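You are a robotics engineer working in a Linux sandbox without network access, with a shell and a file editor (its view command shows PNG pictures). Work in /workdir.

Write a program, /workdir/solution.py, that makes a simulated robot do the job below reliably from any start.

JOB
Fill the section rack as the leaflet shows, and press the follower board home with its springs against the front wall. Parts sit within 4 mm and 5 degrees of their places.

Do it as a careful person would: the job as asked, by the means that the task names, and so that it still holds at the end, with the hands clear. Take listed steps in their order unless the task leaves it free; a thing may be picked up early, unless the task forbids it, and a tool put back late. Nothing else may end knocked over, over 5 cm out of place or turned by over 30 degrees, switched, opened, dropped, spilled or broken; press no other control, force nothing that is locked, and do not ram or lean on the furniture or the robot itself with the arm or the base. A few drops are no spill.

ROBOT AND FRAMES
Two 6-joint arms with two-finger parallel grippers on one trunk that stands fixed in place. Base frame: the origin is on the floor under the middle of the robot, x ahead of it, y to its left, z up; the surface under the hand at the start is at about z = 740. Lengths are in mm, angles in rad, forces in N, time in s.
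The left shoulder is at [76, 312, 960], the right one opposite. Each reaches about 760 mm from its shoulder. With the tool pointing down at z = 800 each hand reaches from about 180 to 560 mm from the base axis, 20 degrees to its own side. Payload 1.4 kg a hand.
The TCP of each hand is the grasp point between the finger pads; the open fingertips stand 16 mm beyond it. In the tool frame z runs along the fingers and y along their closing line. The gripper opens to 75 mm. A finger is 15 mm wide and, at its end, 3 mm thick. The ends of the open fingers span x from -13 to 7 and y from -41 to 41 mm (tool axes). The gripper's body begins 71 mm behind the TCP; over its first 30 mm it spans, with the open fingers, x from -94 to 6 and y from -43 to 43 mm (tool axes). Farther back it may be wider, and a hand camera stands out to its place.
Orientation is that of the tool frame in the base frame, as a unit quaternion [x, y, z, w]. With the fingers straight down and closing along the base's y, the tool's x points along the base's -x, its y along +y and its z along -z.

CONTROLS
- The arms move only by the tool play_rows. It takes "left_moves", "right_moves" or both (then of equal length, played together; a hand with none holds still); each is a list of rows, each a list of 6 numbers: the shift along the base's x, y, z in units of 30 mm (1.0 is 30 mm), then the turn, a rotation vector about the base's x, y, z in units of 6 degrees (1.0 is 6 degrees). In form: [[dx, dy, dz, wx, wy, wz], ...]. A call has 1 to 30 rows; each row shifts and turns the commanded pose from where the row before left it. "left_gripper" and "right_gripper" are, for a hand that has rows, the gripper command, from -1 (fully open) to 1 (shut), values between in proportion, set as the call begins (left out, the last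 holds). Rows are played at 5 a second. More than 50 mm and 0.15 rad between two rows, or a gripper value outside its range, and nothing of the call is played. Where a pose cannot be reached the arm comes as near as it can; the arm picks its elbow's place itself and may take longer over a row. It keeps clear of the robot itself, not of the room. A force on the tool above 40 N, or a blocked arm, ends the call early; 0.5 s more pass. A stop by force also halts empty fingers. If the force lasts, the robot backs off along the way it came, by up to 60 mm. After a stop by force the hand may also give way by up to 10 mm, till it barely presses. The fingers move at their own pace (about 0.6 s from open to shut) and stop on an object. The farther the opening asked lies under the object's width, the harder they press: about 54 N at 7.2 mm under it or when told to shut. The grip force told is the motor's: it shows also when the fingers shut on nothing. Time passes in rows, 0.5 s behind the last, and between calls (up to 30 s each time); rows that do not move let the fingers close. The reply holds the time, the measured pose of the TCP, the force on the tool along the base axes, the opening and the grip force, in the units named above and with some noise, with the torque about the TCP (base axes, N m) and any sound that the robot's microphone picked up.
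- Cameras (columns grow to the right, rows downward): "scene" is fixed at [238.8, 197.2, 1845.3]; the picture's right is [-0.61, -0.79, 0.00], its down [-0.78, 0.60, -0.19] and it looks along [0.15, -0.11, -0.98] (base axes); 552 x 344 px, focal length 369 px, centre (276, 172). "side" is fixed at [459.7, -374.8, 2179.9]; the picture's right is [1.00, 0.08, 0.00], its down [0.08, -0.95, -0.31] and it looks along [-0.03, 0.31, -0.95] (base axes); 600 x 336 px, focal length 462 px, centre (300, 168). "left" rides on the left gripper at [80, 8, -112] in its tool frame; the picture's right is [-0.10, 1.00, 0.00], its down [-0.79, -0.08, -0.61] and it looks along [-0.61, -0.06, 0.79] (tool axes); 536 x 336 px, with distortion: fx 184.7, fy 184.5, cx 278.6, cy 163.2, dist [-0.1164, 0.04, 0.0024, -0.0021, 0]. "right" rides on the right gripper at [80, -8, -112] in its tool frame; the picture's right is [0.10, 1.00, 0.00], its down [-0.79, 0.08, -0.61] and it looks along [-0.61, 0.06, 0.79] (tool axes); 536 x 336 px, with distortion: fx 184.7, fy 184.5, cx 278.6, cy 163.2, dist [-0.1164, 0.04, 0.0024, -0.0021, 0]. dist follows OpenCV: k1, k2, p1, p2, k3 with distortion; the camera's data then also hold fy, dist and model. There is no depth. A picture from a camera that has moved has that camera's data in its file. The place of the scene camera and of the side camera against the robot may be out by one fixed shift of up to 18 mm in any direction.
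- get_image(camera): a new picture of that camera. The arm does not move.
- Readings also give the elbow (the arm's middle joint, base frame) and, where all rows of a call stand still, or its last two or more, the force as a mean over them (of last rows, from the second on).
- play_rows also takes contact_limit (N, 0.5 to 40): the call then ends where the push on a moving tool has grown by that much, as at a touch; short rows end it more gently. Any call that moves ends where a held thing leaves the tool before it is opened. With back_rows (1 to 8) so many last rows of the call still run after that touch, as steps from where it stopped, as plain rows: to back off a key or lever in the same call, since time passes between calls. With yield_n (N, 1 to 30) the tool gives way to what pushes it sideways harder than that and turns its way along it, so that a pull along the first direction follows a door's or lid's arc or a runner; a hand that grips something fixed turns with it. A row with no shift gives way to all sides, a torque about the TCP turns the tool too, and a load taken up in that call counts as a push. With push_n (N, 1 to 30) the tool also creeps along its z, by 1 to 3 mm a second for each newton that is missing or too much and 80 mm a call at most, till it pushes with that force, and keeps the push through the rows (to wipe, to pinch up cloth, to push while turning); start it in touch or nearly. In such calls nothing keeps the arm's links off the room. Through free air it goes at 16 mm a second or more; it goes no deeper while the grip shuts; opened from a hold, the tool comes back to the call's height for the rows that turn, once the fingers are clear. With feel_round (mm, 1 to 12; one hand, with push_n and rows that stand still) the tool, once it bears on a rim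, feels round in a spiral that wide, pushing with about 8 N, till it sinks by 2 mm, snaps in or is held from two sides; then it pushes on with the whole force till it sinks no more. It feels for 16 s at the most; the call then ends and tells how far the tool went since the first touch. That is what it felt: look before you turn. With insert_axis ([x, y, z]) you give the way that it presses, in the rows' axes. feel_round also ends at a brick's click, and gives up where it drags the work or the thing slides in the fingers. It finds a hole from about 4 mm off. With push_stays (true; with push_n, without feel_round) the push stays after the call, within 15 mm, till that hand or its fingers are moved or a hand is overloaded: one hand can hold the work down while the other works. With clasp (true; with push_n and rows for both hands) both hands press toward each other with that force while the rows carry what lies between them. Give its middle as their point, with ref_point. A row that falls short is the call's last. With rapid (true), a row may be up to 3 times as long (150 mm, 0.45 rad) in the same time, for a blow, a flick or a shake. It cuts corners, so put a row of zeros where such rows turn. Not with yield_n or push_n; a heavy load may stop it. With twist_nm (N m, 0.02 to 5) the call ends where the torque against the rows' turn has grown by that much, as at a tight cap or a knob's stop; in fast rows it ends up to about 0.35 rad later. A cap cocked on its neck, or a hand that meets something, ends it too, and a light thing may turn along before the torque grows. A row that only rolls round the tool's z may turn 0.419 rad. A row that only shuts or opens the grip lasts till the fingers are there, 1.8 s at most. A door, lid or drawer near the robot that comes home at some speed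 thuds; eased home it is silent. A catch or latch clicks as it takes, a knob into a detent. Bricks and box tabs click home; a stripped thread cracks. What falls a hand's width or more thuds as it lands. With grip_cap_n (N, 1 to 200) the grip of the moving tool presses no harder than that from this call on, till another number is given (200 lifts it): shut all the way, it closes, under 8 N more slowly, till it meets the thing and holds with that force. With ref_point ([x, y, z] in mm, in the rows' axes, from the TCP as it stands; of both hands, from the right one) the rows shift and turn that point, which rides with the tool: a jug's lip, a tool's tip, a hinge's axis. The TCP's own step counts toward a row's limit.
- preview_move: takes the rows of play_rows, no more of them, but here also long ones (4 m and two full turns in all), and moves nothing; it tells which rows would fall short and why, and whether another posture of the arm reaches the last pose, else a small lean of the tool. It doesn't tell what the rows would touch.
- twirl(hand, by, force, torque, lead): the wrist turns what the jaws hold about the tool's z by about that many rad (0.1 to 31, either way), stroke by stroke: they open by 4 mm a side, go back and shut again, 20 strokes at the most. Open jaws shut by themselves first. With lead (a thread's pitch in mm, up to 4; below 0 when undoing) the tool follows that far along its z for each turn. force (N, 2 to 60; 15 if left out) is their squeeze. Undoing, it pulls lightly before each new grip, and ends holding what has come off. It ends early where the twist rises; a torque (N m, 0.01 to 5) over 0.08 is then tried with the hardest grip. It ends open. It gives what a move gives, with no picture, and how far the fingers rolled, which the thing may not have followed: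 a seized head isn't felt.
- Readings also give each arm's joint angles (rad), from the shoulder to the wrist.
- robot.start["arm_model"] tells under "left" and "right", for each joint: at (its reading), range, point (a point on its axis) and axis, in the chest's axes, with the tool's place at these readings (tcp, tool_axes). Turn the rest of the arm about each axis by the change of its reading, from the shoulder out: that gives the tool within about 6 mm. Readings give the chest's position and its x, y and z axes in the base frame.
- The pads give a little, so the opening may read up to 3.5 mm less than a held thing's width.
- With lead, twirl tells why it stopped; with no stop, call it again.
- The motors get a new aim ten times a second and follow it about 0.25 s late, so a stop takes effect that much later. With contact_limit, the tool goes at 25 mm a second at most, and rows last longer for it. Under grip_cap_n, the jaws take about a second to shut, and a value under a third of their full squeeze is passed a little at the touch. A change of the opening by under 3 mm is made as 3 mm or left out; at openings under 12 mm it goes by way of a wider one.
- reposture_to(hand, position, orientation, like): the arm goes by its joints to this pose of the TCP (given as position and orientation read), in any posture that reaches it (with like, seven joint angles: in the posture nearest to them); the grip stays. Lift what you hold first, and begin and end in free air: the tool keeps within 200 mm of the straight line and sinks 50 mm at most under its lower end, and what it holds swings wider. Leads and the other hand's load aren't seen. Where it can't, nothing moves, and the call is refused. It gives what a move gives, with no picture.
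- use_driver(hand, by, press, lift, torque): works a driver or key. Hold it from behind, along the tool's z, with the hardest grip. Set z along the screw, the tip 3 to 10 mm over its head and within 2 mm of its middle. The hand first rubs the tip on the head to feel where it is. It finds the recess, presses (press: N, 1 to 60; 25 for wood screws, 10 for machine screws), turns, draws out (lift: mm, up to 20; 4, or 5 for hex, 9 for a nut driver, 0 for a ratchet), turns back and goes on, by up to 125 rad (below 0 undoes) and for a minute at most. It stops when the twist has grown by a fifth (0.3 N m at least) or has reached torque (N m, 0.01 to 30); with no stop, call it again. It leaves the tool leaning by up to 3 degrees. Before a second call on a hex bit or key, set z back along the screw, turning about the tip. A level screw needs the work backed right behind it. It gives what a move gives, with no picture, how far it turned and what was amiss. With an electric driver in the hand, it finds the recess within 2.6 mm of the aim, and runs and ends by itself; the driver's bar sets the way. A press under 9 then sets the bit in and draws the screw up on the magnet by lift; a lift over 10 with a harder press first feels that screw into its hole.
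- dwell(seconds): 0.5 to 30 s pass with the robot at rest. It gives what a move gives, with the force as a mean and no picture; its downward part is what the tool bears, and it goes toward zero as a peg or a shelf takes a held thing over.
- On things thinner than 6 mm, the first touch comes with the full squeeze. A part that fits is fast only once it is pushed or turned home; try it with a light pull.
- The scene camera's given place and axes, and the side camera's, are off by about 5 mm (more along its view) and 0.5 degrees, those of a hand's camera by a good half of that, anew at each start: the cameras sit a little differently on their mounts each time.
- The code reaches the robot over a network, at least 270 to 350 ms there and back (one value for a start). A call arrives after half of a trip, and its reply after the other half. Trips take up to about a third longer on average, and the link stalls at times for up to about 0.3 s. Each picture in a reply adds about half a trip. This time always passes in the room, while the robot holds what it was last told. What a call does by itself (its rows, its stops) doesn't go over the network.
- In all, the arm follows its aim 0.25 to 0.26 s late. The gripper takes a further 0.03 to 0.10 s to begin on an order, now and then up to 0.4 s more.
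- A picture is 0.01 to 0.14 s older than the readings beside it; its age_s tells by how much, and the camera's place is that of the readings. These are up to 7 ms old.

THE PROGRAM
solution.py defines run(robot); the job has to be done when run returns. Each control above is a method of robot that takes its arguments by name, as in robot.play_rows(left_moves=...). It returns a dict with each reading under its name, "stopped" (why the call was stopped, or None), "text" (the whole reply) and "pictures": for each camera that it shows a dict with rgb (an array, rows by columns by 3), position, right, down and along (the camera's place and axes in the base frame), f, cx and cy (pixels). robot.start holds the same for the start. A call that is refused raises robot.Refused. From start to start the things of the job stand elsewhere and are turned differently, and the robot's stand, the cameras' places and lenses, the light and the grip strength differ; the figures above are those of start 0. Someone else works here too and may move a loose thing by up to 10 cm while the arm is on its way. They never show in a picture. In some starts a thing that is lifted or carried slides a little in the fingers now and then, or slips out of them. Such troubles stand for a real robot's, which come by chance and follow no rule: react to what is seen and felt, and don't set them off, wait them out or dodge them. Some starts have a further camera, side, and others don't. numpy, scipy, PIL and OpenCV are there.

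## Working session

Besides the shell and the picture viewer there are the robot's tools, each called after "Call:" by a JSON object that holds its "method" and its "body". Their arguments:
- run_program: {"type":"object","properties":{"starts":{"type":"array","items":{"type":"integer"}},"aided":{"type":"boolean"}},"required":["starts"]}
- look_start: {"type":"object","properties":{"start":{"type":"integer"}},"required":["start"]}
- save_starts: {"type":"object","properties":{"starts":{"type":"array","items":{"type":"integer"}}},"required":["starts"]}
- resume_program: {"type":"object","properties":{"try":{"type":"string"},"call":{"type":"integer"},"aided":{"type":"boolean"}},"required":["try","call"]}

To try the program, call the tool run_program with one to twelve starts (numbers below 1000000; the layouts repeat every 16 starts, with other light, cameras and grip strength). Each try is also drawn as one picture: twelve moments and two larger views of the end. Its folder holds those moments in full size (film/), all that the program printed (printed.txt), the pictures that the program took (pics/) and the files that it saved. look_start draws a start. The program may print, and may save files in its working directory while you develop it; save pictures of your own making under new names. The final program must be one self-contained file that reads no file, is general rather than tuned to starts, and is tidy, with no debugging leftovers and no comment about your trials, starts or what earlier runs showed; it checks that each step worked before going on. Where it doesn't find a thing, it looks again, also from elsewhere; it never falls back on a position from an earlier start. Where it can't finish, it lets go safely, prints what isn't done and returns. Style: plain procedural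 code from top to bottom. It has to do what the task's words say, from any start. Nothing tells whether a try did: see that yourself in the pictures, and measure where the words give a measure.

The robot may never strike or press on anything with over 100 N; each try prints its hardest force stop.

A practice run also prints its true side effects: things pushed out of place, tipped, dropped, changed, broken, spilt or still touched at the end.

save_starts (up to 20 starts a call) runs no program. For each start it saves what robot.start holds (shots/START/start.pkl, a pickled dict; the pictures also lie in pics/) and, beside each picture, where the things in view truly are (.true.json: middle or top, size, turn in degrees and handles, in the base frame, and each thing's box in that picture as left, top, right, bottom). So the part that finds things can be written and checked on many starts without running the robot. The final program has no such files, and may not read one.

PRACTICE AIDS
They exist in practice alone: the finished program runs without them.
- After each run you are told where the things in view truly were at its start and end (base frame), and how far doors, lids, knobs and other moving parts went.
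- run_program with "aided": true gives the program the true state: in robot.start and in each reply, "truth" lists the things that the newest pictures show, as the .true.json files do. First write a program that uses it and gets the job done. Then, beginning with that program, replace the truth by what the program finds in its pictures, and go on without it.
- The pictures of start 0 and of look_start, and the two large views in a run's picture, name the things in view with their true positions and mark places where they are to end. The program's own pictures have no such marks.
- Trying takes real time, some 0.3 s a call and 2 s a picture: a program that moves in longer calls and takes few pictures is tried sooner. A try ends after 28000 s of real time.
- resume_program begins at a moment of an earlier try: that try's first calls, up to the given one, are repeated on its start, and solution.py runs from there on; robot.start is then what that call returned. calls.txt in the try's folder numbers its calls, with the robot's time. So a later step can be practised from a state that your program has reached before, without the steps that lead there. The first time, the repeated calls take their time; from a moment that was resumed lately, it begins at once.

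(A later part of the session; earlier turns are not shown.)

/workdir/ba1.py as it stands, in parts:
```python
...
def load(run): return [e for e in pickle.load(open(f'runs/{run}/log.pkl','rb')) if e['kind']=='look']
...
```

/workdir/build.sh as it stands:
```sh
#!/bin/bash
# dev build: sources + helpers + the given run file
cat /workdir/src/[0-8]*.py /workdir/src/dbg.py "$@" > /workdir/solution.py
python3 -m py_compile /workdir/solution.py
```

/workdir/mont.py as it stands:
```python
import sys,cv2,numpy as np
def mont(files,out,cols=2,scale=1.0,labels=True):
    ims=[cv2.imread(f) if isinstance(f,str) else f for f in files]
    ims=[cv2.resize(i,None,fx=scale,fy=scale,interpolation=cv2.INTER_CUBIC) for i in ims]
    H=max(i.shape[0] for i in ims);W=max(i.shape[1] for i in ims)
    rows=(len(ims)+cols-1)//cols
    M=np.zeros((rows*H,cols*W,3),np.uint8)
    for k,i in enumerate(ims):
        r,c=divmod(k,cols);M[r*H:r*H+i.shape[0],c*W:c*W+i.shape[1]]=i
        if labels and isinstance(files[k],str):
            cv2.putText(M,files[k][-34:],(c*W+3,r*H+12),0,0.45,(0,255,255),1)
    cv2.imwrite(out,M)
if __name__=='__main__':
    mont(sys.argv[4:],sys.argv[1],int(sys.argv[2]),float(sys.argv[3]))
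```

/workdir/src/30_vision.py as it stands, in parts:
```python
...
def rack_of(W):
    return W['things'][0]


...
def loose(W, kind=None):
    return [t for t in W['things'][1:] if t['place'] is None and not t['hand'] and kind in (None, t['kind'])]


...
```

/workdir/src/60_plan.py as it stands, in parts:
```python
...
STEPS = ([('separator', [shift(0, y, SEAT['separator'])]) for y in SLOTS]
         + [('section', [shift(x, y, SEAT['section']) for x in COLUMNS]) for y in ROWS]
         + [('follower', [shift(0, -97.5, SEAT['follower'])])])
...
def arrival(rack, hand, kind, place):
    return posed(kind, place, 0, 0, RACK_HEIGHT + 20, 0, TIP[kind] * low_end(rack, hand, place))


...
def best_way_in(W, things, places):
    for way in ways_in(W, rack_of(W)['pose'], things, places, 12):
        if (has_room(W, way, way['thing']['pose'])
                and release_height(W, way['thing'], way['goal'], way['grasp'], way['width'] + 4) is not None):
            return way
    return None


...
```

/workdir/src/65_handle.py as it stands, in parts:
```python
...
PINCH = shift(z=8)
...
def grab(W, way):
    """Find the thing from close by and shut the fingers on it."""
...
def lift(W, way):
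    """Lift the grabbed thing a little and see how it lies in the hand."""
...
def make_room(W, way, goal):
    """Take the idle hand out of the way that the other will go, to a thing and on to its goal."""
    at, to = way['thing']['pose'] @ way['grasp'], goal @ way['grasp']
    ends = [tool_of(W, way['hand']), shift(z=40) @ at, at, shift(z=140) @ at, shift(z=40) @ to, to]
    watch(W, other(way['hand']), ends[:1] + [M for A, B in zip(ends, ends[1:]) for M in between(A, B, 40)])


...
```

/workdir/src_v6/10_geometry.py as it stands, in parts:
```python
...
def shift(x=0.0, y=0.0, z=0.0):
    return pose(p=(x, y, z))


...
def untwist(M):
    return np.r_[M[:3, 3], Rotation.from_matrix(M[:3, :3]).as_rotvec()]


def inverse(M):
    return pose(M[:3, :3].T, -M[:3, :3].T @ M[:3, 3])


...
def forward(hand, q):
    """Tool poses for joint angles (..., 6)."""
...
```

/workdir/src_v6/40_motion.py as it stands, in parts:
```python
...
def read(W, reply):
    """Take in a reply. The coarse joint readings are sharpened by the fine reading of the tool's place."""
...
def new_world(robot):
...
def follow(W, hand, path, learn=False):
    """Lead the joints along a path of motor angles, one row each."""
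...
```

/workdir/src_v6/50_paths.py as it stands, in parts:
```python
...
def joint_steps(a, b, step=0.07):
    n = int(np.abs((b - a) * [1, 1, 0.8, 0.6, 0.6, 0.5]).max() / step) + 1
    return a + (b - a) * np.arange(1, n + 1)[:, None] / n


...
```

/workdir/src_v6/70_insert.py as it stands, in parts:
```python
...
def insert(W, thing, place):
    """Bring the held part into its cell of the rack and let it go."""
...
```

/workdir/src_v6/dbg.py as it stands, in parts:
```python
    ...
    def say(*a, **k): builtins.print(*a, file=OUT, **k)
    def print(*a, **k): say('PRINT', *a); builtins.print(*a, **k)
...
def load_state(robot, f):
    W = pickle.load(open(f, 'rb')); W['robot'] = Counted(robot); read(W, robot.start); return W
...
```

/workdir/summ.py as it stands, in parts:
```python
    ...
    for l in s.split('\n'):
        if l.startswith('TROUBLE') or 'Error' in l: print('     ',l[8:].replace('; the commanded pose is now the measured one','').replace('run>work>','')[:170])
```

```bash
cd /workdir && cat runs/045_start141/out.txt | cut -c1-260; ls runs/045_start141/pics
```

```text
STATE s1 t 680.3 calls 0
-- section 6 at [ 336. -215.] right cost 0.8 G [  2.7   0.  114. ] [180. -20. 180.] -> [54. 88.] 0 t 680.3
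   play right cmd [ 35.1  24.  101.5  68.4 106.8 -55.5] q [ 34.7  21.5 101.6  67.8 105.7 -54. ] tool [ 338.6 -195.7  903. ] [ -92.2  -17.3 -177. ] F [0.0, -0.2, 0.9] T [-0.02, 0.0, 0.02] []
    1 grab      92 c [227.4 -38.4  53.8] z -0.2..-0.1 rot [ 0.1 -0.1 -3.2] T [227.3 -37.9  54. ] tilt 0 foot 0 R 360 11 -87
settle to [ 335.9 -203.9  877.5] [ -89.6  -20.  -180. ] [ 34.4  25.  104.   65.2 107.  -55.9]
   play right cmd [ 34.4  24.9 103.8  65.1 107.2 -55.9] q [ 34.   22.2 104.2  64.4 106.  -54.5] tool [ 338.7 -200.5  888.2] [ -92.4  -17.2 -177.1] F [-0.7, -0.4, 0.7] T [0.01, 0.03, -0.01] []
   play right cmd [ 34.5  25.1 103.7  65.3 107.4 -56.1] q [ 34.   22.7 104.1  64.5 106.3 -54.8] tool [ 338.7 -201.4  886.4] [ -92.   -17.7 -177.5] F [-0.1, 0.1, -0.3] T [-0.02, 0.0, -0.02] []
   play right cmd [ 34.6  25.2 103.7  65.5 107.5 -56.3] q [ 34.   22.8 104.1  64.7 106.5 -55.2] tool [ 338.8 -202.3  886.6] [ -91.5  -18.1 -177.7] F [1.1, 0.5, -0.1] T [0.0, 0.0, 0.0] []
   play right cmd [ 34.8  25.1 103.3  66.3 107.5 -56.5] q [ 34.3  22.8 103.8  65.3 106.7 -55.5] tool [ 338.1 -201.5  888.3] [ -90.7  -18.5 -178. ] F [0.3, -0.1, -0.4] T [-0.04, 0.02, 0.04] []
   play right cmd [ 34.8  25.4 103.6  65.6 107.5 -56.5] q [ 34.3  23.2 103.9  64.8 106.7 -55.7] tool [ 339.3 -201.   885.8] [ -90.6  -18.4 -178. ] F [1.9, 1.0, -0.6] T [0.01, 0.01, 0.01] []
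   play right cmd [ 34.8  25.4 103.7  65.8 107.5 -56.5] q [ 34.4  23.2 103.9  65.  106.7 -55.7] tool [ 338.2 -201.   886. ] [ -90.4  -18.6 -178.2] F [-0.2, 1.1, -0.9] T [-0.01, 0.01, 0.06] []
   play right cmd [ 34.8  25.4 103.7  65.8 107.5 -56.5] q [ 34.3  23.3 104.   65.  106.7 -55.7] tool [ 338.1 -201.9  885.3] [ -90.5  -18.7 -178.3] F [-0.2, 0.2, 0.0] T [0.01, 0.0, 0.05] []
   play right cmd [ 34.8  25.1 103.4  66.5 107.5 -56.5] q [ 34.3  22.9 103.8  65.6 106.7 -55.8] tool [ 337.8 -202.3  888.5] [ -90.4  -18.7 -178.3] F [-0.5, 0.0, -1.3] T [0.02, -0.04, -0.01] []
   play right cmd [ 34.8  25.4 103.7  65.9 107.5 -56.5] q [ 34.3  23.2 104.1  64.8 106.7 -55.8] tool [ 338.3 -202.   885.1] [ -90.5  -18.6 -178.2] F [0.0, 0.1, -0.6] T [0.0, 0.03, 0.01] []
   play right cmd [ 34.7  25.2 103.8  65.9 107.3 -56.6] q [ 34.2  23.2 104.1  64.9 106.7 -55.8] tool [ 338.3 -202.3  885.1] [ -90.5  -18.6 -178.3] F [0.1, 1.1, -0.7] T [0.0, -0.05, 0.02] []
   play right cmd [ 34.6  25.2 103.8  66.  107.1 -56.7] q [ 34.3  23.2 104.1  65.1 105.6 -55.8] tool [ 335.8 -200.2  884. ] [ -90.4  -17.9 -179.1] F [0.7, 0.2, -0.7] T [0.03, 0.05, 0.01] []
   play right cmd [ 34.8  25.1 103.3  66.7 107.7 -56.5] q [ 34.3  23.  103.5  66.  106.6 -55.8] tool [ 337.5 -202.1  889.2] [ -90.4  -18.7 -178.6] F [1.0, 0.4, -0.5] T [-0.01, 0.01, 0.02] []
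TROUBLE the right hand does not come to its goal in run>fetch>pick_up>grab>settle
      grip 56.9
the right hand does not come to its goal
324_right.json
324_right.png
327_right.json
327_right.png
341_scene.json
341_scene.png
342_left.json
342_left.png
343_right.json
343_right.png
```

```bash
cd /workdir && cat > ex/r7.py <<'EOF'

def run(robot):
    W = new_world(robot); R = W['robot']
    hand = 'right'
    P = np.radians([20., 25, 100, 65, 100, -30])
    def probe(tag):
        out = []
        for s in (1, -1):
            follow(W, hand, joint_steps(W['joints'][hand], P + s * np.radians([8, -8, -8, 8, 8, 8]) - np.radians([0, 12, 0, 0, 0, 0])))
            follow(W, hand, joint_steps(W['joints'][hand], P - np.radians([0, 12, 0, 0, 0, 0])))
            out.append(np.degrees(W['joints'][hand] - P + np.radians([0, 12, 0, 0, 0, 0])))
        say(tag, out[0].round(2), out[1].round(2))
    def resync():
        M = forward(hand, W['joints'][hand])
        r = R.reposture_to(hand=hand, position=M[:3, 3].tolist(), orientation=Rotation.from_matrix(M[:3, :3]).as_quat().tolist(), like=list(W['reading'][hand + '_joint angles']))
        t0 = W['reading']['t']; q0 = W['joints'][hand]
        read(W, r); W['command'][hand] = M
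        say('reposture', r['t'] - t0, np.degrees(W['joints'][hand] - q0).round(2), [l for l in r['text'].split('\n') if not l.startswith(('t:', 'left_', 'right_', 'chest', 'truth', 'truly', 'right joints', 'left joints'))])
    probe('synced'); probe('synced')
    r = R.preview_move(right_moves=[[0] * 6]); say(r['text'][:600])
    resync(); probe('after resync')
    W['command'][hand] = shift(5, 0, 8) @ W['command'][hand]; probe('spoilt')
    resync(); probe('after resync')
    # out of reach
    r = R.play_rows(right_moves=[[1.5, 0, 0.5, 0, 0, 0]] * 12); read(W, r)
    say([l for l in r['text'].split('\n') if not l.startswith(('t:', 'left_', 'right_', 'chest', 'truth', 'truly', 'right joints', 'left joints'))])
    W['command'][hand] = forward(hand, W['joints'][hand])
    probe('after out of reach')
    resync(); probe('after resync')
    r = R.play_rows(right_moves=[[0, 0, 0.5, 0, 0, 0]] * 5, contact_limit=0.5); read(W, r)
    say([l for l in r['text'].split('\n') if not l.startswith(('t:', 'left_', 'right_', 'chest', 'truth', 'truly', 'right joints', 'left joints'))])
    W['command'][hand] = forward(hand, W['joints'][hand])
    probe('after touch')
    resync(); probe('after resync')
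EOF
./build.sh ex/r7.py
```

```text
(no output)
```

Call:
{"method": "run_program", "body": {"starts": [141], "aided": true}}

```text
start 141: the program crashed; ended at 22 s after 9 calls; force stops 0; side effects: none; picture: runs/046_start141/film.png
truly, at the start (base frame, mm): section rack middle [431.0, 11.0, 798.0], turned -87.0 degrees; separator middle [425.0, 389.0, 792.0], turned 0.0 degrees; separator middle [425.0, 356.0, 792.0], turned 0.0 degrees; separator middle [425.0, 321.0, 792.0], turned 0.0 degrees; comb section middle [521.0, 237.0, 794.0], turned -88.0 degrees; comb section middle [506.0, -247.0, 794.0], turned -99.0 degrees; comb section middle [436.0, 223.0, 794.0], turned -97.0 degrees; comb section middle [420.0, -251.0, 794.0], turned -93.0 degrees; comb section middle [346.0, 226.0, 794.0], turned -88.0 degrees; comb section middle [334.0, -218.0, 794.0], turned -90.0 degrees; comb section middle [273.0, 235.0, 794.0], turned -91.0 degrees; comb section middle [245.0, -208.0, 794.0], turned -82.0 degrees; sprung follower board middle [425.0, -354.0, 802.0], turned -180.0 degrees
truly, at the end (base frame, mm): section rack middle [431.0, 11.0, 798.0], turned -87.0 degrees; separator middle [425.0, 389.0, 792.0], turned 0.0 degrees; separator middle [425.0, 356.0, 792.0], turned 0.0 degrees; separator middle [425.0, 321.0, 792.0], turned 0.0 degrees; comb section middle [521.0, 237.0, 794.0], turned -88.0 degrees; comb section middle [506.0, -247.0, 794.0], turned -99.0 degrees; comb section middle [436.0, 223.0, 794.0], turned -97.0 degrees; comb section middle [420.0, -251.0, 794.0], turned -93.0 degrees; comb section middle [346.0, 226.0, 794.0], turned -88.0 degrees; comb section middle [335.0, -218.0, 794.0],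 turned -90.0 degrees; comb section middle [273.0, 235.0, 794.0], turned -91.0 degrees; comb section middle [245.0, -208.0, 794.0], turned -82.0 degrees; sprung follower board middle [425.0, -354.0, 802.0], turned -180.0 degrees
Traceback (most recent call last):
  File "solution.py", line 2091, in run
    r = R.preview_move(right_moves=[[0] * 6]); say(r['text'][:600])
  File "solution.py", line 1996, in g
    if r.get('stopped') or any('reach' in l or 'ound' in l or 'heard' in l for l in L): say('  !!', n, r.get('stopped'), [l[:300] for l in L], [np.degrees(np.delete(r[h + '_joint angles'], 2)).round() for h in HANDS if h + '_moves' in k])
                                                                                                                                                                     ~^^^^^^^^^^^^^^^^^^^^^
KeyError: 'right_joint angles'
```

```bash
cd /workdir && cat runs/046_start141/out.txt | cut -c1-500
```

```text
synced [-0.13  0.46 -0.03 -0.04 -0.01  0.09] [-0.15  0.   -0.1   0.19 -0.4  -0.31]
synced [-0.14  0.21  0.54  0.09  0.1  -0.02] [-0.13 -0.04  0.24  0.04 -0.18 -0.02]
```

```bash
cd /workdir && sed -i 's/r = R.preview_move/r = robot.preview_move/' ex/r7.py && ./build.sh ex/r7.py
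```

```text
(no output)
```

Call:
{"method": "run_program", "body": {"starts": [141], "aided": true}}

```text
start 141: the program ran to its end; ended at 103 s after 43 calls; force stops 0; side effects: none; picture: runs/047_start141/film.png
truly, at the start (base frame, mm): section rack middle [431.0, 11.0, 798.0], turned -87.0 degrees; separator middle [425.0, 389.0, 792.0], turned 0.0 degrees; separator middle [425.0, 356.0, 792.0], turned 0.0 degrees; separator middle [425.0, 321.0, 792.0], turned 0.0 degrees; comb section middle [521.0, 237.0, 794.0], turned -88.0 degrees; comb section middle [506.0, -247.0, 794.0], turned -99.0 degrees; comb section middle [436.0, 223.0, 794.0], turned -97.0 degrees; comb section middle [420.0, -251.0, 794.0], turned -93.0 degrees; comb section middle [346.0, 226.0, 794.0], turned -88.0 degrees; comb section middle [334.0, -218.0, 794.0], turned -90.0 degrees; comb section middle [273.0, 235.0, 794.0], turned -91.0 degrees; comb section middle [245.0, -208.0, 794.0], turned -82.0 degrees; sprung follower board middle [425.0, -354.0, 802.0], turned -180.0 degrees
truly, at the end (base frame, mm): section rack middle [431.0, 11.0, 798.0], turned -87.0 degrees; separator middle [425.0, 389.0, 792.0], turned 0.0 degrees; separator middle [425.0, 356.0, 792.0], turned 0.0 degrees; separator middle [425.0, 321.0, 792.0], turned 0.0 degrees; comb section middle [521.0, 237.0, 794.0], turned -88.0 degrees; comb section middle [506.0, -247.0, 794.0], turned -99.0 degrees; comb section middle [436.0, 223.0, 794.0], turned -97.0 degrees; comb section middle [420.0, -251.0, 794.0], turned -93.0 degrees; comb section middle [346.0, 226.0, 794.0], turned -88.0 degrees; comb section middle [335.0, -217.0, 794.0], turned -90.0 degrees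; comb section middle [273.0, 235.0, 794.0], turned -91.0 degrees; comb section middle [245.0, -208.0, 794.0], turned -82.0 degrees; sprung follower board middle [425.0, -354.0, 802.0], turned -180.0 degrees; leaflet middle [722.0, 0.0, 873.0], turned -102.0 degrees
```

```bash
cd /workdir && cat runs/047_start141/out.txt | cut -c1-600
```

```text
synced [-0.07  0.54 -0.14  0.07  0.08 -0.02] [-0.15 -0.08 -0.08  0.18 -0.18 -0.09]
synced [-0.26  0.27  0.49 -0.19  0.08 -0.08] [-0.12  0.02 -0.    0.32 -0.48 -0.19]
every row is in reach
reposture 1.4000000000000021 [-0.07  0.04 -0.03  0.04 -0.1  -0.12] []
after resync [ 0.13  0.45 -0.11  0.23  0.21  0.32] [ 0.1   0.08  0.08  0.33 -0.29 -0.02]
spoilt [ 0.23 -0.42  3.37 -2.4   0.22  0.37] [ 0.38 -0.62  2.5  -1.58 -0.41  0.2 ]
reposture 1.1000000000000014 [-0.06 -0.01  0.    0.01 -0.08  0.01] []
after resync [-0.15  0.13  0.59 -0.17  0.09 -0.08] [ 0.12  0.08 -0.52  0.31 -0.42 -0.02]
  !! play_rows None ['right hand out of reach, approached as far as the arm can: row 3 (row 3: joint 4 at its end (1 is at the shoulder); short by 13.0 mm and 0.0 rad)', "right joints allow a turn about the tool's z of: [0.0, -1.396]"] [array([ 15.,  42.,  47.,  86., 100., -35.])]
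['right hand out of reach, approached as far as the arm can: row 3 (row 3: joint 4 at its end (1 is at the shoulder); short by 13.0 mm and 0.0 rad)']
after out of reach [-0.41  1.    0.66  0.8   0.21 -0.99] [-0.58  0.95 -0.43  1.71 -0.42 -1.28]
reposture 1.0999999999999943 [ 0.05  0.01  0.01  0.    0.   -0.  ] []
after resync [-0.1   0.5   0.4  -0.05  0.2  -0.02] [ 0.27 -0.06 -0.11 -0.   -0.17  0.2 ]
  !! play_rows stopped in row 1 (right hand): the force on the tool changed by as much as was asked; the commanded pose now lies on the row's line, as far along as the tool got ["right joints allow a turn about the tool's z of: [2.793, -1.571]", "stopped in row 1 (right hand): the force on the tool changed by as much as was asked; the commanded pose now lies on the row's line, as far along as the tool got"] [array([ 20.,  13., 100.,  65., 100., -30.])]
["stopped in row 1 (right hand): the force on the tool changed by as much as was asked; the commanded pose now lies on the row's line, as far along as the tool got"]
after touch [-0.04  0.29  0.41 -0.4   0.34 -0.02] [-0.51 -0.4   0.41 -0.69 -0.31 -0.82]
reposture 1.0999999999999943 [-0.02 -0.02  0.06 -0.04  0.02 -0.06] []
after resync [ 0.07  0.37  0.48 -0.06  0.12  0.32] [ 0.21  0.15 -0.23  0.31 -0.18  0.09]
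```

```bash
cd /workdir && grep -H 'TROUBLE.*\(left the tool\|slipped out\)' runs/*/out.txt | sed 's/; the commanded pose is now the measured one//; s/TROUBLE the //; s/run>work>//' | cut -c1-200; ls -d runs/0[2-4]*_start* | wc -l; grep -h 'odd:' runs/044*/out.txt | sed 's/found.*//' | sort | uniq | cut -c1-300 | head -60
```

```text
runs/023_start13/out.txt:right arm stopped short: stopped in row 12 (right hand): the held thing left the tool in run>fill_rack>insert>travel>follow>play
runs/028_start13/out.txt:right arm stopped short: stopped in row 1 (right hand): the held thing left the tool in run>travel>follow>play
runs/039_start96/out.txt:left arm stopped short: stopped in row 5 (left hand): the held thing left the tool in fill_rack>insert>enter_separator>dip>follow>play
runs/041_start112/out.txt:left arm stopped short: stopped in row 16 (left hand): the held thing left the tool in fill_rack>insert>travel>follow>play
runs/041_start113/out.txt:right arm stopped short: stopped in row 24 (right hand): the held thing left the tool in bring_rack_near>move>set_down>travel>follow>play
runs/041_start120/out.txt:left arm stopped short: stopped in row 6 (left hand): the held thing left the tool in fill_rack>fetch>lift>go_through>follow>play
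runs/041_start120/out.txt:left arm stopped short: stopped in row 6 (left hand): the held thing left the tool in fill_rack>insert>travel>follow>play
runs/041_start120/out.txt:left arm stopped short: stopped in row 8 (left hand): the held thing left the tool in put_back>set_down>settle>go_through>follow>play
runs/043_start116/out.txt:left arm stopped short: stopped in row 10 (left hand): the held thing left the tool in clear_hands>park>travel>follow>play
runs/043_start118/out.txt:left arm stopped short: stopped in row 9 (left hand): the held thing left the tool in put_back>set_down>settle>go_through>follow>play
runs/043_start131/out.txt:right arm stopped short: stopped in row 6 (right hand): the held thing left the tool in fill_rack>fetch>pick_up>lift>go_through>follow>play
runs/043_start131/out.txt:right arm stopped short: stopped in row 6 (right hand): the held thing left the tool in fill_rack>insert>travel>follow>play
runs/043_start131/out.txt:left arm stopped short: stopped in row 6 (left hand): the held thing left the tool in fill_rack>fetch>pick_up>lift>go_through>follow>play
runs/043_start131/out.txt:right arm stopped short: stopped in row 6 (right hand): the held thing left the tool in fill_rack>fetch>pick_up>lift>go_through>follow>play
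runs/043_start131/out.txt:right arm stopped short: stopped in row 12 (right hand): the held thing left the tool in fill_rack>fetch>pick_up>move>set_down>follow>play
runs/043_start132/out.txt:right arm stopped short: stopped in row 29 (right hand): the held thing left the tool in fill_rack>fetch>pick_up>move>set_down>travel>follow>play
runs/044_start142/out.txt:right arm stopped short: stopped in row 9 (right hand): the held thing left the tool in fill_rack>insert>travel>follow>play
63
   odd: [([220.0, -177.0, 794.0], 90, [740.0, 848.0])] 
   odd: [([309.0, 376.0, 960.0], 19, [890.0, 1029.0]), ([455.0, -59.0, 873.0], 69, [828.0, 918.0]), ([390.0, 215.0, 764.0], 90, [740.0, 788.0]), ([241.0, 195.0, 761.0], 90, [733.0, 788.0])] 
   odd: [([310.0, 375.0, 960.0], 19, [890.0, 1030.0]), ([455.0, -59.0, 873.0], 69, [828.0, 918.0]), ([390.0, 215.0, 764.0], 90, [740.0, 788.0]), ([241.0, 195.0, 761.0], 90, [733.0, 788.0])] 
   odd: [([310.0, 375.0, 961.0], 19, [891.0, 1031.0]), ([455.0, -59.0, 873.0], 69, [828.0, 918.0]), ([390.0, 215.0, 764.0], 90, [740.0, 788.0]), ([241.0, 195.0, 761.0], 90, [733.0, 788.0])] 
   odd: [([310.0, 375.0, 961.0], 19, [892.0, 1031.0]), ([455.0, -59.0, 873.0], 69, [828.0, 918.0]), ([390.0, 215.0, 764.0], 90, [740.0, 788.0]), ([241.0, 195.0, 761.0], 90, [733.0, 788.0])] 
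   odd: [([312.0, 376.0, 959.0], 18, [890.0, 1028.0]), ([455.0, -59.0, 873.0], 69, [828.0, 918.0]), ([390.0, 215.0, 764.0], 90, [740.0, 788.0]), ([241.0, 195.0, 761.0], 90, [733.0, 788.0])] 
   odd: [([312.0, 376.0, 961.0], 19, [891.0, 1031.0]), ([455.0, -59.0, 873.0], 69, [828.0, 918.0]), ([390.0, 215.0, 764.0], 90, [740.0, 788.0]), ([241.0, 195.0, 761.0], 90, [733.0, 788.0])] 
   odd: [([314.0, 376.0, 961.0], 18, [892.0, 1030.0]), ([455.0, -59.0, 873.0], 69, [828.0, 918.0]), ([390.0, 215.0, 764.0], 90, [740.0, 788.0]), ([241.0, 195.0, 761.0], 90, [733.0, 788.0])] 
   odd: [([316.0, 305.0, 764.0], 90, [740.0, 788.0])] 
   odd: [([335.0, -27.0, 869.0], 115, [824.0, 914.0])] 
   odd: [([335.0, -27.0, 869.0], 116, [824.0, 914.0])] 
   odd: [([335.0, -27.0, 869.0], 117, [824.0, 915.0])] 
   odd: [([335.0, -28.0, 869.0], 108, [829.0, 908.0])] 
   odd: [([335.0, -72.0, 868.0], 90, [844.0, 892.0]), ([349.0, -381.0, 955.0], 22, [884.0, 1025.0])] 
   odd: [([337.0, -35.0, 868.0], 90, [844.0, 892.0]), ([344.0, -382.0, 951.0], 11, [888.0, 1015.0])] 
   odd: [([339.0, -28.0, 869.0], 116, [824.0, 914.0])] 
   odd: [([339.0, -28.0, 869.0], 117, [824.0, 915.0])] 
   odd: [([340.0, -28.0, 869.0], 117, [824.0, 915.0])] 
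   odd: [([344.0, -69.0, 868.0], 90, [844.0, 892.0])] 
   odd: [([364.0, 395.0, 976.0], 46, [897.0, 1055.0])] 
   odd: [([389.0, 64.0, 876.0], 94, [840.0, 912.0]), ([316.0, 305.0, 764.0], 90, [740.0, 788.0])] 
   odd: [([405.0, -268.0, 764.0], 90, [740.0, 788.0])] 
   odd: [([411.0, -267.0, 764.0], 90, [740.0, 788.0]), ([220.0, -177.0, 794.0], 90, [740.0, 848.0])] 
   odd: [([431.0, 133.0, 864.0], 90, [836.0, 892.0])] 
   odd: [([447.0, 216.0, 779.0], 89, [740.0, 818.0]), ([468.0, 364.0, 780.0], 92, [740.0, 820.0]), ([405.0, -268.0, 764.0], 90, [740.0, 788.0])] 
   odd: [([455.0, -59.0, 873.0], 69, [828.0, 918.0]), ([390.0, 215.0, 764.0], 90, [740.0, 788.0]), ([241.0, 195.0, 761.0], 90, [733.0, 788.0])] 
   odd: [([468.0, 364.0, 780.0], 92, [740.0, 820.0]), ([405.0, -268.0, 764.0], 90, [740.0, 788.0])] 
   odd: [([468.0, 76.0, 909.0], 3, [854.0, 965.0]), ([382.0, 58.0, 878.0], 98, [837.0, 919.0]), ([316.0, 305.0, 764.0], 90, [740.0, 788.0])] 
   odd: [([477.0, 318.0, 764.0], 90, [740.0, 788.0]), ([0.0, -334.0, 24.0], 90, [0.0, 48.0])] 
   odd: [([477.0, 318.0, 764.0], 90, [740.0, 788.0])] 
   odd: [([485.0, -166.0, 794.0], 90, [740.0, 848.0])] 
   odd: [([501.0, 46.0, 880.0], 76, [843.0, 916.0]), ([373.0, 206.0, 766.0], 90, [740.0, 791.0])] 
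   odd: [([501.0, 46.0, 880.0], 76, [843.0, 916.0]), ([390.0, 215.0, 764.0], 90, [740.0, 788.0]), ([241.0, 195.0, 761.0], 90, [733.0, 788.0])] 
   odd: [([501.0, 46.0, 880.0], 76, [843.0, 916.0])] 
   odd: [([572.0, 93.0, 764.0], 90, [740.0, 788.0]), ([385.0, 76.0, 868.0], 90, [844.0, 892.0]), ([316.0, 305.0, 764.0], 90, [740.0, 788.0]), ([312.0, -367.0, 951.0], 18, [882.0, 1020.0])] 
   odd: [([572.0, 93.0, 764.0], 90, [740.0, 788.0]), ([385.0, 76.0, 868.0], 90, [844.0, 892.0]), ([316.0, 305.0, 764.0], 90, [740.0, 788.0])] 
   odd: [([572.0, 93.0, 764.0], 90, [740.0, 788.0]), ([386.0, 77.0, 868.0], 90, [844.0, 892.0]), ([316.0, 305.0, 764.0], 90, [740.0, 788.0]), ([236.0, -152.0, 764.0], 90, [740.0, 788.0])] 
   odd: [([572.0, 93.0, 764.0], 90, [740.0, 788.0]), ([386.0, 77.0, 868.0], 90, [844.0, 892.0]), ([316.0, 305.0, 764.0], 90, [740.0, 788.0]), ([333.0, 388.0, 971.0], 24, [898.0, 1044.0])] 
   odd: [([572.0, 93.0, 764.0], 90, [740.0, 788.0]), ([387.0, 76.0, 868.0], 90, [844.0, 892.0]), ([316.0, 305.0, 764.0], 90, [740.0, 788.0]), ([332.0, 390.0, 972.0], 25, [898.0, 1045.0])] 
   odd: [([572.0, 93.0, 764.0], 90, [740.0, 788.0]), ([390.0, 70.0, 871.0], 82, [838.0, 904.0]), ([316.0, 305.0, 764.0], 90, [740.0, 788.0]), ([307.0, -367.0, 953.0], 20, [882.0, 1024.0])] 
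   odd: [] 
```

```bash
cd /workdir && cat > t60.py <<'EOF'
from core import *
import re
for d in sorted(glob.glob('runs/04[1234]_start*')+glob.glob('runs/03[89]_start*')+glob.glob('runs/040_start*')):
    fs=sorted(glob.glob(d+'/look_*.pkl')); prev=None; out=[]
    for f in fs:
        e=pickle.load(open(f,'rb')); W=e['before']
        h=[t for t in W['things'] if t['hand']]
        if h and prev is not None and prev[0]==h[0]['kind'] and prev[2]==h[0]['hand'] and np.allclose(prev[3],h[0].get('home',np.eye(4))):
            v=untwist(inverse(PINCH)@h[0]['pose']@inverse(prev[1])@PINCH)
            if np.linalg.norm(v[:3])>3 or np.degrees(np.linalg.norm(v[3:]))>4: out.append('%s@%d %s %s'%(h[0]['kind'][:3],e['n']-1,v[:3].round(0),np.degrees(v[3:]).round(0)))
        prev=(h[0]['kind'],h[0]['pose'],h[0]['hand'],h[0].get('home',np.eye(4))) if h else None
    s=open(d+'/out.txt',errors='ignore').read()
    print(d[5:],'slips',len(re.findall('TROUBLE.*left the tool',s)),'; '.join(out)[:420])
EOF
python3 t60.py
```

```text
038_start13 slips 0 
039_start101 slips 0 fol@119 [ 5. -0. -1.] [ 1. -1.  0.]
039_start107 slips 0 sep@10 [-5.  0.  1.] [-0. -1.  0.]
039_start111 slips 0 sep@5 [-5.  0.  4.] [ 0.  0. -0.]; sep@25 [-4.  0.  0.] [-0.  1.  0.]; sec@64 [ 1. -0. -5.] [ 1.  2. -1.]; sec@96 [-5. -0.  5.] [-0.  8.  0.]; sec@114 [-8. -0. 10.] [-0.  0.  0.]
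039_start96 slips 1 sep@15 [-6.  0. -1.] [-0.  0.  0.]
040_start111 slips 0 
041_start112 slips 1 sec@105 [-7. -0.  6.] [-1.  5. -0.]
041_start113 slips 1 sep@17 [-3.  0. -0.] [-0. -0. -0.]; sep@29 [ 0. -0.  1.] [-0.  8.  0.]; fol@94 [-5. -0. -2.] [ 0. -1. -0.]
041_start114 slips 0 sep@5 [-3.  0.  2.] [ 0. -0. -0.]; sep@12 [-4.  0.  0.] [ 0. -1. -0.]
041_start115 slips 0 sec@25 [ 3. -0. -0.] [ 1. -1.  1.]
041_start116 slips 0 sep@12 [-10.   0.   2.] [-0.  0. -0.]; sec@109 [ 1. -0.  3.] [-0. -0.  0.]
041_start118 slips 0 sep@10 [18.  0. -0.] [-0. -0. -0.]; sep@11 [14. -0.  1.] [-0.  1.  0.]; sep@13 [-6.  0. -0.] [-0.  0.  0.]; sep@15 [-12.   0.   0.] [-0. -0. -0.]; sep@17 [-13.   0.  -0.] [ 0. -1. -0.]; sep@18 [14. -0.  0.] [ 0. -1.  0.]; sep@20 [-15.   0.  -1.] [-0. -1. -0.]; sep@24 [-13.  -0.   4.] [-0.  2.  0.]; fol@101 [ 5. -0. -1.] [-1.  5. -1.]; fol@102 [-5. -1. -0.] [ 1. -5.  1.]
041_start119 slips 0 sep@12 [-1. -0.  4.] [-0. -7. -0.]
041_start120 slips 3 sep@18 [1. 0. 2.] [0. 4. 0.]; sec@78 [ 3. -0. -2.] [-0. -1. -0.]; sec@129 [-2.  0.  5.] [1. 0. 0.]; fol@163 [ 4. -1. -6.] [-0.  3. -0.]; fol@164 [0. 1. 9.] [ 1. -1.  0.]
041_start121 slips 0 
041_start122 slips 0 sep@27 [ 1.  0. -5.] [ 2.  2. -1.]; sep@35 [ 1. -0. -2.] [ 0.  7. -0.]; sep@59 [-3. -0. -3.] [ 1.  1. -1.]; sep@65 [ 1.  0. -4.] [-0. -2.  0.]; sep@72 [-7.  0.  2.] [0. 2. 0.]; sep@74 [ 1. -0. -5.] [ 0.  5. -0.]; sep@76 [-7. -0.  6.] [ 2.  5. -1.]; sep@77 [ 1. -0. -9.] [ 1. -1.  0.]; sep@78 [-2. -0. -2.] [ 0.  6. -1.]; sep@80 [11. -0.  4.] [  6. -13.   2.]; sep@81 [ 1. -0. -5.] [3. 6. 0.]
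041_start123 slips 0 sep@17 [-8. -0. -7.] [ 4.  1. -0.]; sep@19 [-2. -0. -2.] [0. 5. 0.]; sep@21 [ 4. -0. -2.] [ 1.  5. -0.]; sep@24 [-6.  0.  1.] [0. 0. 0.]; sep@26 [ 9. -0. -3.] [ 1. -9. -1.]; sep@27 [-2. -0.  4.] [-0.  9.  1.]; sep@30 [-1. -0. -4.] [ 1.  4. -1.]; sep@32 [-1. -0.  3.] [ 1.  4. -0.]; sep@34 [ 1. -0.  0.] [-0. -4. -1.]; sep@35 [10.  0.  7.] [-2. -4.  1.]; sep@36 [1. 0. 1.] [-2. -6.  1.]; sep@37 [-0. -0.  0.] [-1. -5. -0.
041_start124 slips 0 sec@75 [2. 0. 6.] [-0. -0. -0.]; sec@82 [ 0. -0. -1.] [ 3.  3. -1.]; sec@88 [-4.  1.  6.] [-1.  0. -1.]; fol@101 [-3. -0. -1.] [ 1.  1. -0.]
042_start112 slips 0 
043_start116 slips 1 sep@5 [-9.  0.  3.] [ 0. -1. -0.]; sep@19 [ 4.  0. -2.] [0. 1. 0.]
043_start118 slips 1 sep@3 [-9.  0.  2.] [ 0. -1. -0.]; sep@17 [-2.  0.  3.] [ 0. -0.  0.]; sec@30 [-2.  0.  8.] [ 0. 15. -1.]; sec@32 [-3.  0.  0.] [ 0. -1.  0.]; sec@37 [-4.  1.  7.] [ 0. 19.  0.]; sec@43 [-5.  1. 15.] [-1. 18.  0.]
043_start122 slips 0 sep@7 [ 4.  0. -2.] [ 0. -1.  0.]; sep@15 [-2.  0. -6.] [0. 4. 0.]; sep@16 [-0. -0.  3.] [ 0. -2. -0.]
043_start123 slips 0 sep@10 [-1.  0.  4.] [0. 3. 0.]
043_start128 slips 0 sep@10 [ 3. -0.  0.] [-0.  1.  0.]; sep@11 [-5.  0. -1.] [0. 1. 0.]; sep@18 [-5.  0.  0.] [-0.  1. -0.]; sep@25 [ 3.  0. -1.] [-0.  0. -0.]; sec@84 [-8.  0.  8.] [-0.  5. -0.]; fol@101 [ 2. -2. -3.] [ 2. -5. -1.]
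043_start129 slips 0 
043_start130 slips 0 sep@5 [-3.  0.  3.] [-0. -0.  0.]; sep@12 [-4.  0.  7.] [0. 7. 0.]
043_start131 slips 5 sec@30 [-6. -0. -1.] [-1.  1. -0.]; sec@31 [ 0.  0. -1.] [ 5.  0. -1.]; sec@48 [-3.  0.  2.] [-0.  2. -0.]; sec@57 [ 3. -0. -1.] [ 0. -1.  0.]; sec@108 [ 0. -0.  3.] [-1.  0. -0.]; sec@109 [-0.  0.  3.] [ 1. -0.  0.]
043_start132 slips 1 sep@12 [-10.   0.   0.] [ 0. -0. -0.]; sec@25 [ 1. -0.  4.] [ 0.  3. -0.]; sec@26 [ 1.  0. -3.] [ 0. -0.  0.]
043_start133 slips 0 sep@17 [ 3.  0. -2.] [0. 1. 0.]
043_start134 slips 0 sep@3 [-9.  0.  3.] [-0. -0. -0.]; sep@10 [ 4.  0. -2.] [ 0. -0.  0.]; sec@30 [-3.  0. 11.] [ 0. 13. -0.]
043_start135 slips 0 sec@76 [-0. -0.  5.] [ 1. -1. -0.]; fol@90 [ 1. -0.  5.] [ 0.  3. -0.]
044_start136 slips 0 sep@12 [ 3.  0. -1.] [-0.  1. -0.]; sep@23 [-3.  0.  0.] [-0.  1. -0.]; sec@34 [-1. -0.  0.] [  0. -10.  -0.]
044_start137 slips 0 
044_start138 slips 0 sec@44 [ 5. -0. -2.] [ 1. -1. -0.]
044_start139 slips 0 sep@17 [-8.  0. -0.] [-0.  0.  0.]
044_start140 slips 0 
044_start141 slips 0 
044_start142 slips 1 
044_start143 slips 0 sec@33 [-3.  0. -1.] [-1.  1.  1.]
```

```bash
cd /workdir && grep -v '^   [lr] dq\|lined\|enter_\|line_up\|^PRINT' runs/043_start131/out.txt | cut -c1-200 | sed -n 24,100p
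```

```text
STATE s5 t 347.2 calls 144
-- separator 12 at [428. 362.] left cost 0.2 G [ 0.7  0.  82.6] [180.  10. 180.] -> [  0. -40.] 0 t 355.0
   17 grab      82 c [-357.5  108.7   51.7] z 7.5..7.9 rot [-1.4 -1.3 80.9] T [-357.6  107.3   52. ] tilt 1 foot 8 R 375 -14 -81
      grip 1.2
   18 lift      79 c [-357.3  113.5   83.3] z 36.1..42.6 rot [ 0.3 -2.  80.7] T [-356.8  112.2   83. ] tilt 2 foot 36 R 375 -14 -81
   19 insert    84/74 c [  1.1 -40.9 195. ] z 142.1..160.3 rot [ 0.8 -4.6 -0.7] T [  1.5 -41.7 194. ] tilt 5 foot 141 R 375 -14 -81
      let go c [  1.  -40.7  60. ] z 15.2..16.8 rot [ 0.1 -0.4 -0. ] open 12
   23 seat_part 83/67 c [ -0.2 -40.5  61.4] z 16.9..17.9 rot [-0.  -0.3 -0. ] T [  0.7 -40.6  60. ] tilt 0 foot 16 R 375 -14 -81
STATE s6 t 458.5 calls 197
-- section 1 at [ 356. -225.] right cost 0.5 G [ -1.1   0.5 112.7] [  0.9 -10.  174.9] -> [54. 88.] 180 t 468.0
   24 grab      75 c [208.  -54.7  54. ] z -0.1..0.1 rot [ 0.1 -0.1 -5.2] T [207.9 -55.2  54. ] tilt 0 foot 0 R 375 -14 -81
      grip 36.8
  !! play_rows stopped in row 6 (right hand): the held thing left the tool; the commanded pose is now the measured one ["right joints allow a turn about the tool's z of: [0.524, -3.84]", 'stopped in r
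TROUBLE the right arm stopped short: stopped in row 6 (right hand): the held thing left the tool; the commanded pose is now the measured one in run>work>fill_rack>fetch>pick_up>lift>go_through>follow>
STATE s7 t 492.0 calls 209
stock 18 views rac(377,-10,-81) sec(358,-233,96) sec(355,231,88) sec(458,-235,103) sec(431,208,99) sec(257,-193,176) sec(239,226,99) sec(572,223,114) sec(580,-236,90) fol(428,-357,180)
STATE s8 t 598.5 calls 251
   25 seat_part 85/75 c [ -0.4 -40.4  61.6] z 17.0..18.3 rot [-0.1 -0.3 -0. ] T [  0.7 -40.6  60. ] tilt 0 foot 16 R 375 -14 -81
STATE s9 t 619.9 calls 257
-- section 4 at [ 358. -233.] right cost 0.5 G [  1.1  -0.5 112.7] [-179.1  -10.   174.9] -> [54. 88.] 0 t 619.9
   26 grab      73 c [217.5 -55.2  53.8] z -0.2..-0.1 rot [ 0.1 -0.  -2.8] T [217.1 -54.6  54. ] tilt 0 foot 0 R 375 -14 -81
      grip 36.8
   27 lift      73 c [217.6 -53.9  80.1] z 25.4..26.8 rot [-0.3  0.6 -3.2] T [216.3 -53.5  80. ] tilt 0 foot 25 R 375 -14 -81
  !! play_rows stopped in row 6 (right hand): the held thing left the tool; the commanded pose is now the measured one ["right joints allow a turn about the tool's z of: [3.491, -0.698]", 'stopped in 
TROUBLE the right arm stopped short: stopped in row 6 (right hand): the held thing left the tool; the commanded pose is now the measured one in run>work>fill_rack>insert>travel>follow>play
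STATE s10 t 640.5 calls 266
stock 53 views rac(377,-10,-81) sec(461,-232,97) sec(257,-193,176) sec(355,230,88) sec(240,226,100) sec(431,208,100) sec(572,223,112) sec(580,-236,89) fol(427,-357,-180)
STATE s11 t 962.9 calls 386
   28 seat_part 83/80 c [ -0.5 -40.4  61.7] z 17.1..18.2 rot [-0.1 -0.3  0. ] T [  0.7 -40.6  60. ] tilt 0 foot 16 R 375 -14 -81
STATE s12 t 998.4 calls 392
-- section 4 at [ 461. -232.] right cost 0.5 G [  1.1  -0.5 112.7] [-179.1  -10.   174.9] -> [54. 88.] 0 t 998.4
   29 grab      74 c [231.4  47.9  53.7] z -0.4..-0.2 rot [ 0.1 -0.1 -0.9] T [232.4  48.2  54. ] tilt 0 foot 0 R 375 -14 -81
      grip 36.8
   30 lift      70 c [225.6  49.1  81.6] z 27.2..28.0 rot [-0.2 -0.4 -0.5] T [227.   52.1  84. ] tilt 4 foot 29 R 375 -14 -81
   31 insert    78/71 c [ 58.8  87.9 192.6] z 133.4..144.3 rot [-3.7  4.1  1.5] T [ 57.3  87.1 194. ] tilt 5 foot 136 R 375 -14 -81
      let go c [55.8 88.  74.8] z 20.7..20.8 rot [ 0.  -0.1  0.1] open 49
   35 seat_part 75/84 c [54.9 87.5 58.6] z 4.2..5.1 rot [0.2 0.4 0.2] T [54.4 87.6 60. ] tilt 0 foot 6 R 375 -14 -81
STATE s13 t 1097.5 calls 436
-- section 6 at [355. 231.] left cost 1.3 G [  9.7   0.5 112.4] [ -1.8  19.9 174.7] -> [-54.  88.] 180 t 1110.4
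   36 grab      81 c [-240.2   16.5   53.6] z -0.6..-0.2 rot [  0.2  -0.1 -11. ] T [-241.6   15.    54. ] tilt 0 foot 0 R 375 -14 -81
      grip 36.8
  !! play_rows stopped in row 6 (left hand): the held thing left the tool; the commanded pose is now the measured one ["left joints allow a turn about the tool's z of: [0.524, -3.665]", 'stopped in ro
TROUBLE the left arm stopped short: stopped in row 6 (left hand): the held thing left the tool; the commanded pose is now the measured one in run>work>fill_rack>fetch>pick_up>lift>go_through>follow>pl
STATE s14 t 1136.5 calls 451
stock 18 views rac(376,-10,-81) sec(431,208,99) sec(251,-194,176) sec(362,226,89) sec(239,226,99) sec(571,222,111) sec(580,-235,90) fol(427,-357,-180) lyi(378,-218,111)
STATE s15 t 1244.4 calls 493
   37 seat_part 81/86 c [54.3 87.4 59. ] z 4.5..5.5 rot [0.3 0.4 0.9] T [54.4 87.6 60. ] tilt 0 foot 6 R 375 -14 -81
STATE s16 t 1266.8 calls 499
-- section 5 at [431. 208.] left cost 1.2 G [  9.7   0.5 112.4] [ -1.8  19.9 174.7] -> [-54.  88.] 180 t 1266.8
   38 grab      81 c [-206.7   88.5   53.7] z -0.4..-0.2 rot [ 0.1 -0.1 -0.1] T [-206.9   87.4   54. ] tilt 0 foot 0 R 375 -14 -81
      grip 36.8
   39 lift      83 c [-203.7   93.2   80.9] z 25.5..28.4 rot [ 0.7 -1.2 -0. ] T [-205.3   91.2   81. ] tilt 1 foot 27 R 375 -14 -81
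   40 insert    85/65 c [-56.   87.8 199.4] z 141.4..149.7 rot [ 0.8 -4.1  0. ] T [-57.1  87.  200. ] tilt 3 foot 143 R 375 -14 -81
      let go c [-54.4  88.9  75.2] z 21.0..21.5 rot [ 0.1 -0.2 -0.2] open 49
   44 seat_part 84/87/86 c [-52.9  88.4  57.9] z 3.3..4.5 rot [-0.   0.7 -0.4] T [-54.8  88.7  60. ] tilt 0 foot 6 R 375 -14 -81
STATE s17 t 1347.7 calls 538
-- section 6 at [ 251. -194.] right cost 0.2 G [ -1.4   0.  114.4] [ -0. -10. 180.] -> [54. 37.] 180 t 1356.8
   45 grab      88 c [ 161.9 -154.4   53.9] z -0.2..0.0 rot [-0.  -0.1 77.1] T [ 160.9 -154.1   54. ] tilt 0 foot 0 R 375 -14 -81
      grip 36.8
   46 lift      79 c [ 161.3 -153.4   83.2] z 28.5..29.9 rot [ 0.7 -0.3 76.8] T [ 161.  -153.1   84. ] tilt 1 foot 29 R 375 -14 -81
   47 insert    80/62 c [ 57.9  39.  194.3] z 136.9..143.9 rot [0.  3.7 1.3] T [ 57.7  38.4 195. ] tilt 4 foot 137 R 375 -14 -81
STATE s18 t 1671.6 calls 697
stock 9 views rac(377,-10,-81) sec(-19,2,-1) sec(361,226,89) sec(239,226,99) sec(571,223,111) sec(580,-236,90) fol(427,-357,-180) lyi(379,-217,111)
STATE s19 t 1730.0 calls 719
   60 set_down  71 c [ 161.4 -162.1  184.4] z 129.8..131.0 rot [-0.6  0.1 76.9] T [ 162.6 -162.4  185. ] tilt 1 foot 130 R 375 -14 -81
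   61 set_down  78 c [ 162.3 -157.4   63.9] z 9.2..10.6 rot [-0.1 -0.8 76.4] T [ 162.4 -157.3   65. ] tilt 1 foot 10 R 375 -14 -81
      let go c [ 162.9 -162.6   53.4] z -2.3..1.1 rot [-1.8  0.4 77.2] open 55
   62 set_down  84 c [ 164.2 -162.    53.8] z -0.3..-0.1 rot [-0.  -0.1 77.5] T [ 163.7 -161.6   54. ] tilt 0 foot 0 R 375 -14 -81
   63 seat_part 81/83/78 c [-58.4  88.9  58.9] z 4.0..5.8 rot [ 0.3  0.8 -0. ] T [-54.8  88.7  60. ] tilt 0 foot 6 R 375 -14 -81
STATE s20 t 1770.2 calls 737
-- section 6 at [ 243. -198.] right cost 0.2 G [ -1.4   0.  114.4] [ -0. -10. 180.] -> [54. 37.] 180 t 1770.2
   64 grab      88 c [ 164.8 -161.6   53.7] z -0.5..-0.2 rot [-0.  -0.2 77.4] T [ 163.7 -161.6   54. ] tilt 0 foot 0 R 375 -14 -81
      grip 36.8
  !! play_rows stopped in row 6 (right hand): the held thing left the tool; the commanded pose is now the measured one ["right joints allow a turn about the tool's z of: [1.745, -2.618]", 'stopped in 
TROUBLE the right arm stopped short: stopped in row 6 (right hand): the held thing left the tool; the commanded pose is now the measured one in run>work>fill_rack>fetch>pick_up>lift>go_through>follow>
STATE s21 t 1792.8 calls 747
stock 18 views rac(377,-10,-81) sec(362,226,89) sec(260,-214,6) sec(240,226,99) sec(571,222,110) sec(581,-236,91) fol(428,-357,-180) lyi(382,-218,110)
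```

```bash
cd /workdir && cat > ex/r8.py <<'EOF'

def run(robot):
    W = load_state(robot, '/workdir/runs/043_start131/s6.pkl')
    kind, places = STEPS[3]
    way = best_way_in(W, loose(W, kind), places)
    way['grasp'] = way['grasp'] @ shift(z=DEEPER)
    try:
        make_room(W, way, rack_of(W)['pose'] @ arrival(rack_of(W)['pose'], way['hand'], kind, way['goal']))
        grab(W, way); say(W['reading']['right_grasp_force'], W['reading']['right_wrist_force'])
        lift(W, way); say(W['reading']['right_grasp_force'], W['reading']['right_wrist_force'])
        insert(W, way['thing'], way['goal'])
    except Trouble as t:
        say(t, W['reading']['text'][:1500])
DEEPER = 10
EOF
./build.sh ex/r8.py
```

```text
(no output)
```

Call:
{"method": "resume_program", "body": {"try": "043_start131", "call": 197, "aided": true}}

```text
start 131: the program ran to its end; ended at 491 s after 12 calls; force stops 0; side effects: sr sec5 is still touched; picture: runs/048_start131/film.png
truly, at the start (base frame, mm): section rack middle [448.0, -11.0, 798.0], turned -81.0 degrees; separator middle [425.0, 389.0, 792.0], turned 0.0 degrees; separator middle [425.0, 356.0, 792.0], turned 0.0 degrees; separator middle [425.0, 321.0, 792.0], turned 0.0 degrees; comb section middle [570.0, 219.0, 794.0], turned -69.0 degrees; comb section middle [578.0, -240.0, 794.0], turned -91.0 degrees; comb section middle [429.0, 204.0, 794.0], turned -81.0 degrees; comb section middle [455.0, -238.0, 794.0], turned -77.0 degrees; comb section middle [352.0, 227.0, 794.0], turned -92.0 degrees; comb section middle [353.0, -228.0, 794.0], turned -86.0 degrees; comb section middle [237.0, 223.0, 794.0], turned -80.0 degrees; comb section middle [254.0, -197.0, 794.0], turned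 176.0 degrees; sprung follower board middle [425.0, -354.0, 802.0], turned -180.0 degrees
truly, at the end (base frame, mm): section rack middle [375.0, -14.0, 798.0], turned -81.0 degrees; separator middle [436.0, -5.0, 800.0], turned -81.0 degrees; separator middle [335.0, -21.0, 800.0], turned -81.0 degrees; separator middle [386.0, -13.0, 800.0], turned -81.0 degrees; comb section middle [570.0, 219.0, 794.0], turned -69.0 degrees; comb section middle [578.0, -240.0, 794.0], turned -91.0 degrees; comb section middle [429.0, 204.0, 794.0], turned -81.0 degrees; comb section middle [455.0, -238.0, 794.0], turned -77.0 degrees; comb section middle [352.0, 227.0, 794.0], turned -92.0 degrees; comb section middle [357.0, -239.0, 814.0], turned -84.0 degrees; comb section middle [237.0, 223.0, 794.0], turned -80.0 degrees; comb section middle [254.0, -197.0, 794.0], turned 176.0 degrees; sprung follower board middle [425.0, -354.0, 802.0], turned -180.0 degrees; leaflet middle [752.0, -134.0, 873.0], turned -82.0 degrees
```

```bash
cd /workdir && cat runs/048_start131/out.txt | cut -c1-300 | head -40
```

```text
-- section 1 at [ 356. -225.] right cost 0.5 G [  0.6  -0.3 102.9] [  0.9 -10.  174.9] -> [54. 88.] 180 t 467.4
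    1 grab      72 c [208.2 -54.4  54. ] z -0.1..0.1 rot [ 0.1 -0.1 -5.1] T [207.9 -55.2  54. ] tilt 0 foot 0 R 375 -14 -81
      grip 36.4
55.1 [-1.4, 0.5, -0.3]
    2 lift      88 c [220.  -53.7  75.3] z 6.5..40.8 rot [ 4.8 16.5 -4.6] T [219.4 -53.   74. ] tilt 18 foot 5 R 375 -14 -81
54.9 [-1.2, 0.2, -0.4]
TROUBLE a pose is out of the right arm's reach in run>insert>travel
a pose is out of the right arm's reach t: 490.2
left_position: [263.5, 109.9, 1015.6]
left_orientation: [0.376, 0.88, -0.157, 0.244]
left_wrist_force: [-0.3, -0.5, 0.8]
left_wrist_torque: [0.01, 0.04, -0.03]
left_gripper_width: 75.2
left_grasp_force: 0.0
left_joint angles: [0.665, -0.325, 0.0, 2.014, 0.885, 1.4, -0.093]
left_elbow: [10.1, 340.0, 1209.9]
right_position: [351.8, -225.5, 873.7]
right_orientation: [0.67, 0.732, 0.121, -0.028]
right_wrist_force: [-1.2, 0.2, -0.4]
right_wrist_torque: [0.0, -0.02, 0.04]
right_gripper_width: 36.8
right_grasp_force: 54.9
right_joint angles: [-0.016, 0.103, 0.0, 2.22, 0.698, 1.353, 1.482]
right_elbow: [107.0, -301.3, 1222.9]
right joints allow a turn about the tool's z of: [0.524, -3.84]
chest position: [0.1, -0.0, 960.0]
chest axes: [[1.0, 0.0, 0.0], [0.0, 1.0, 0.0], [0.0, 0.0, 1.0]]
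```

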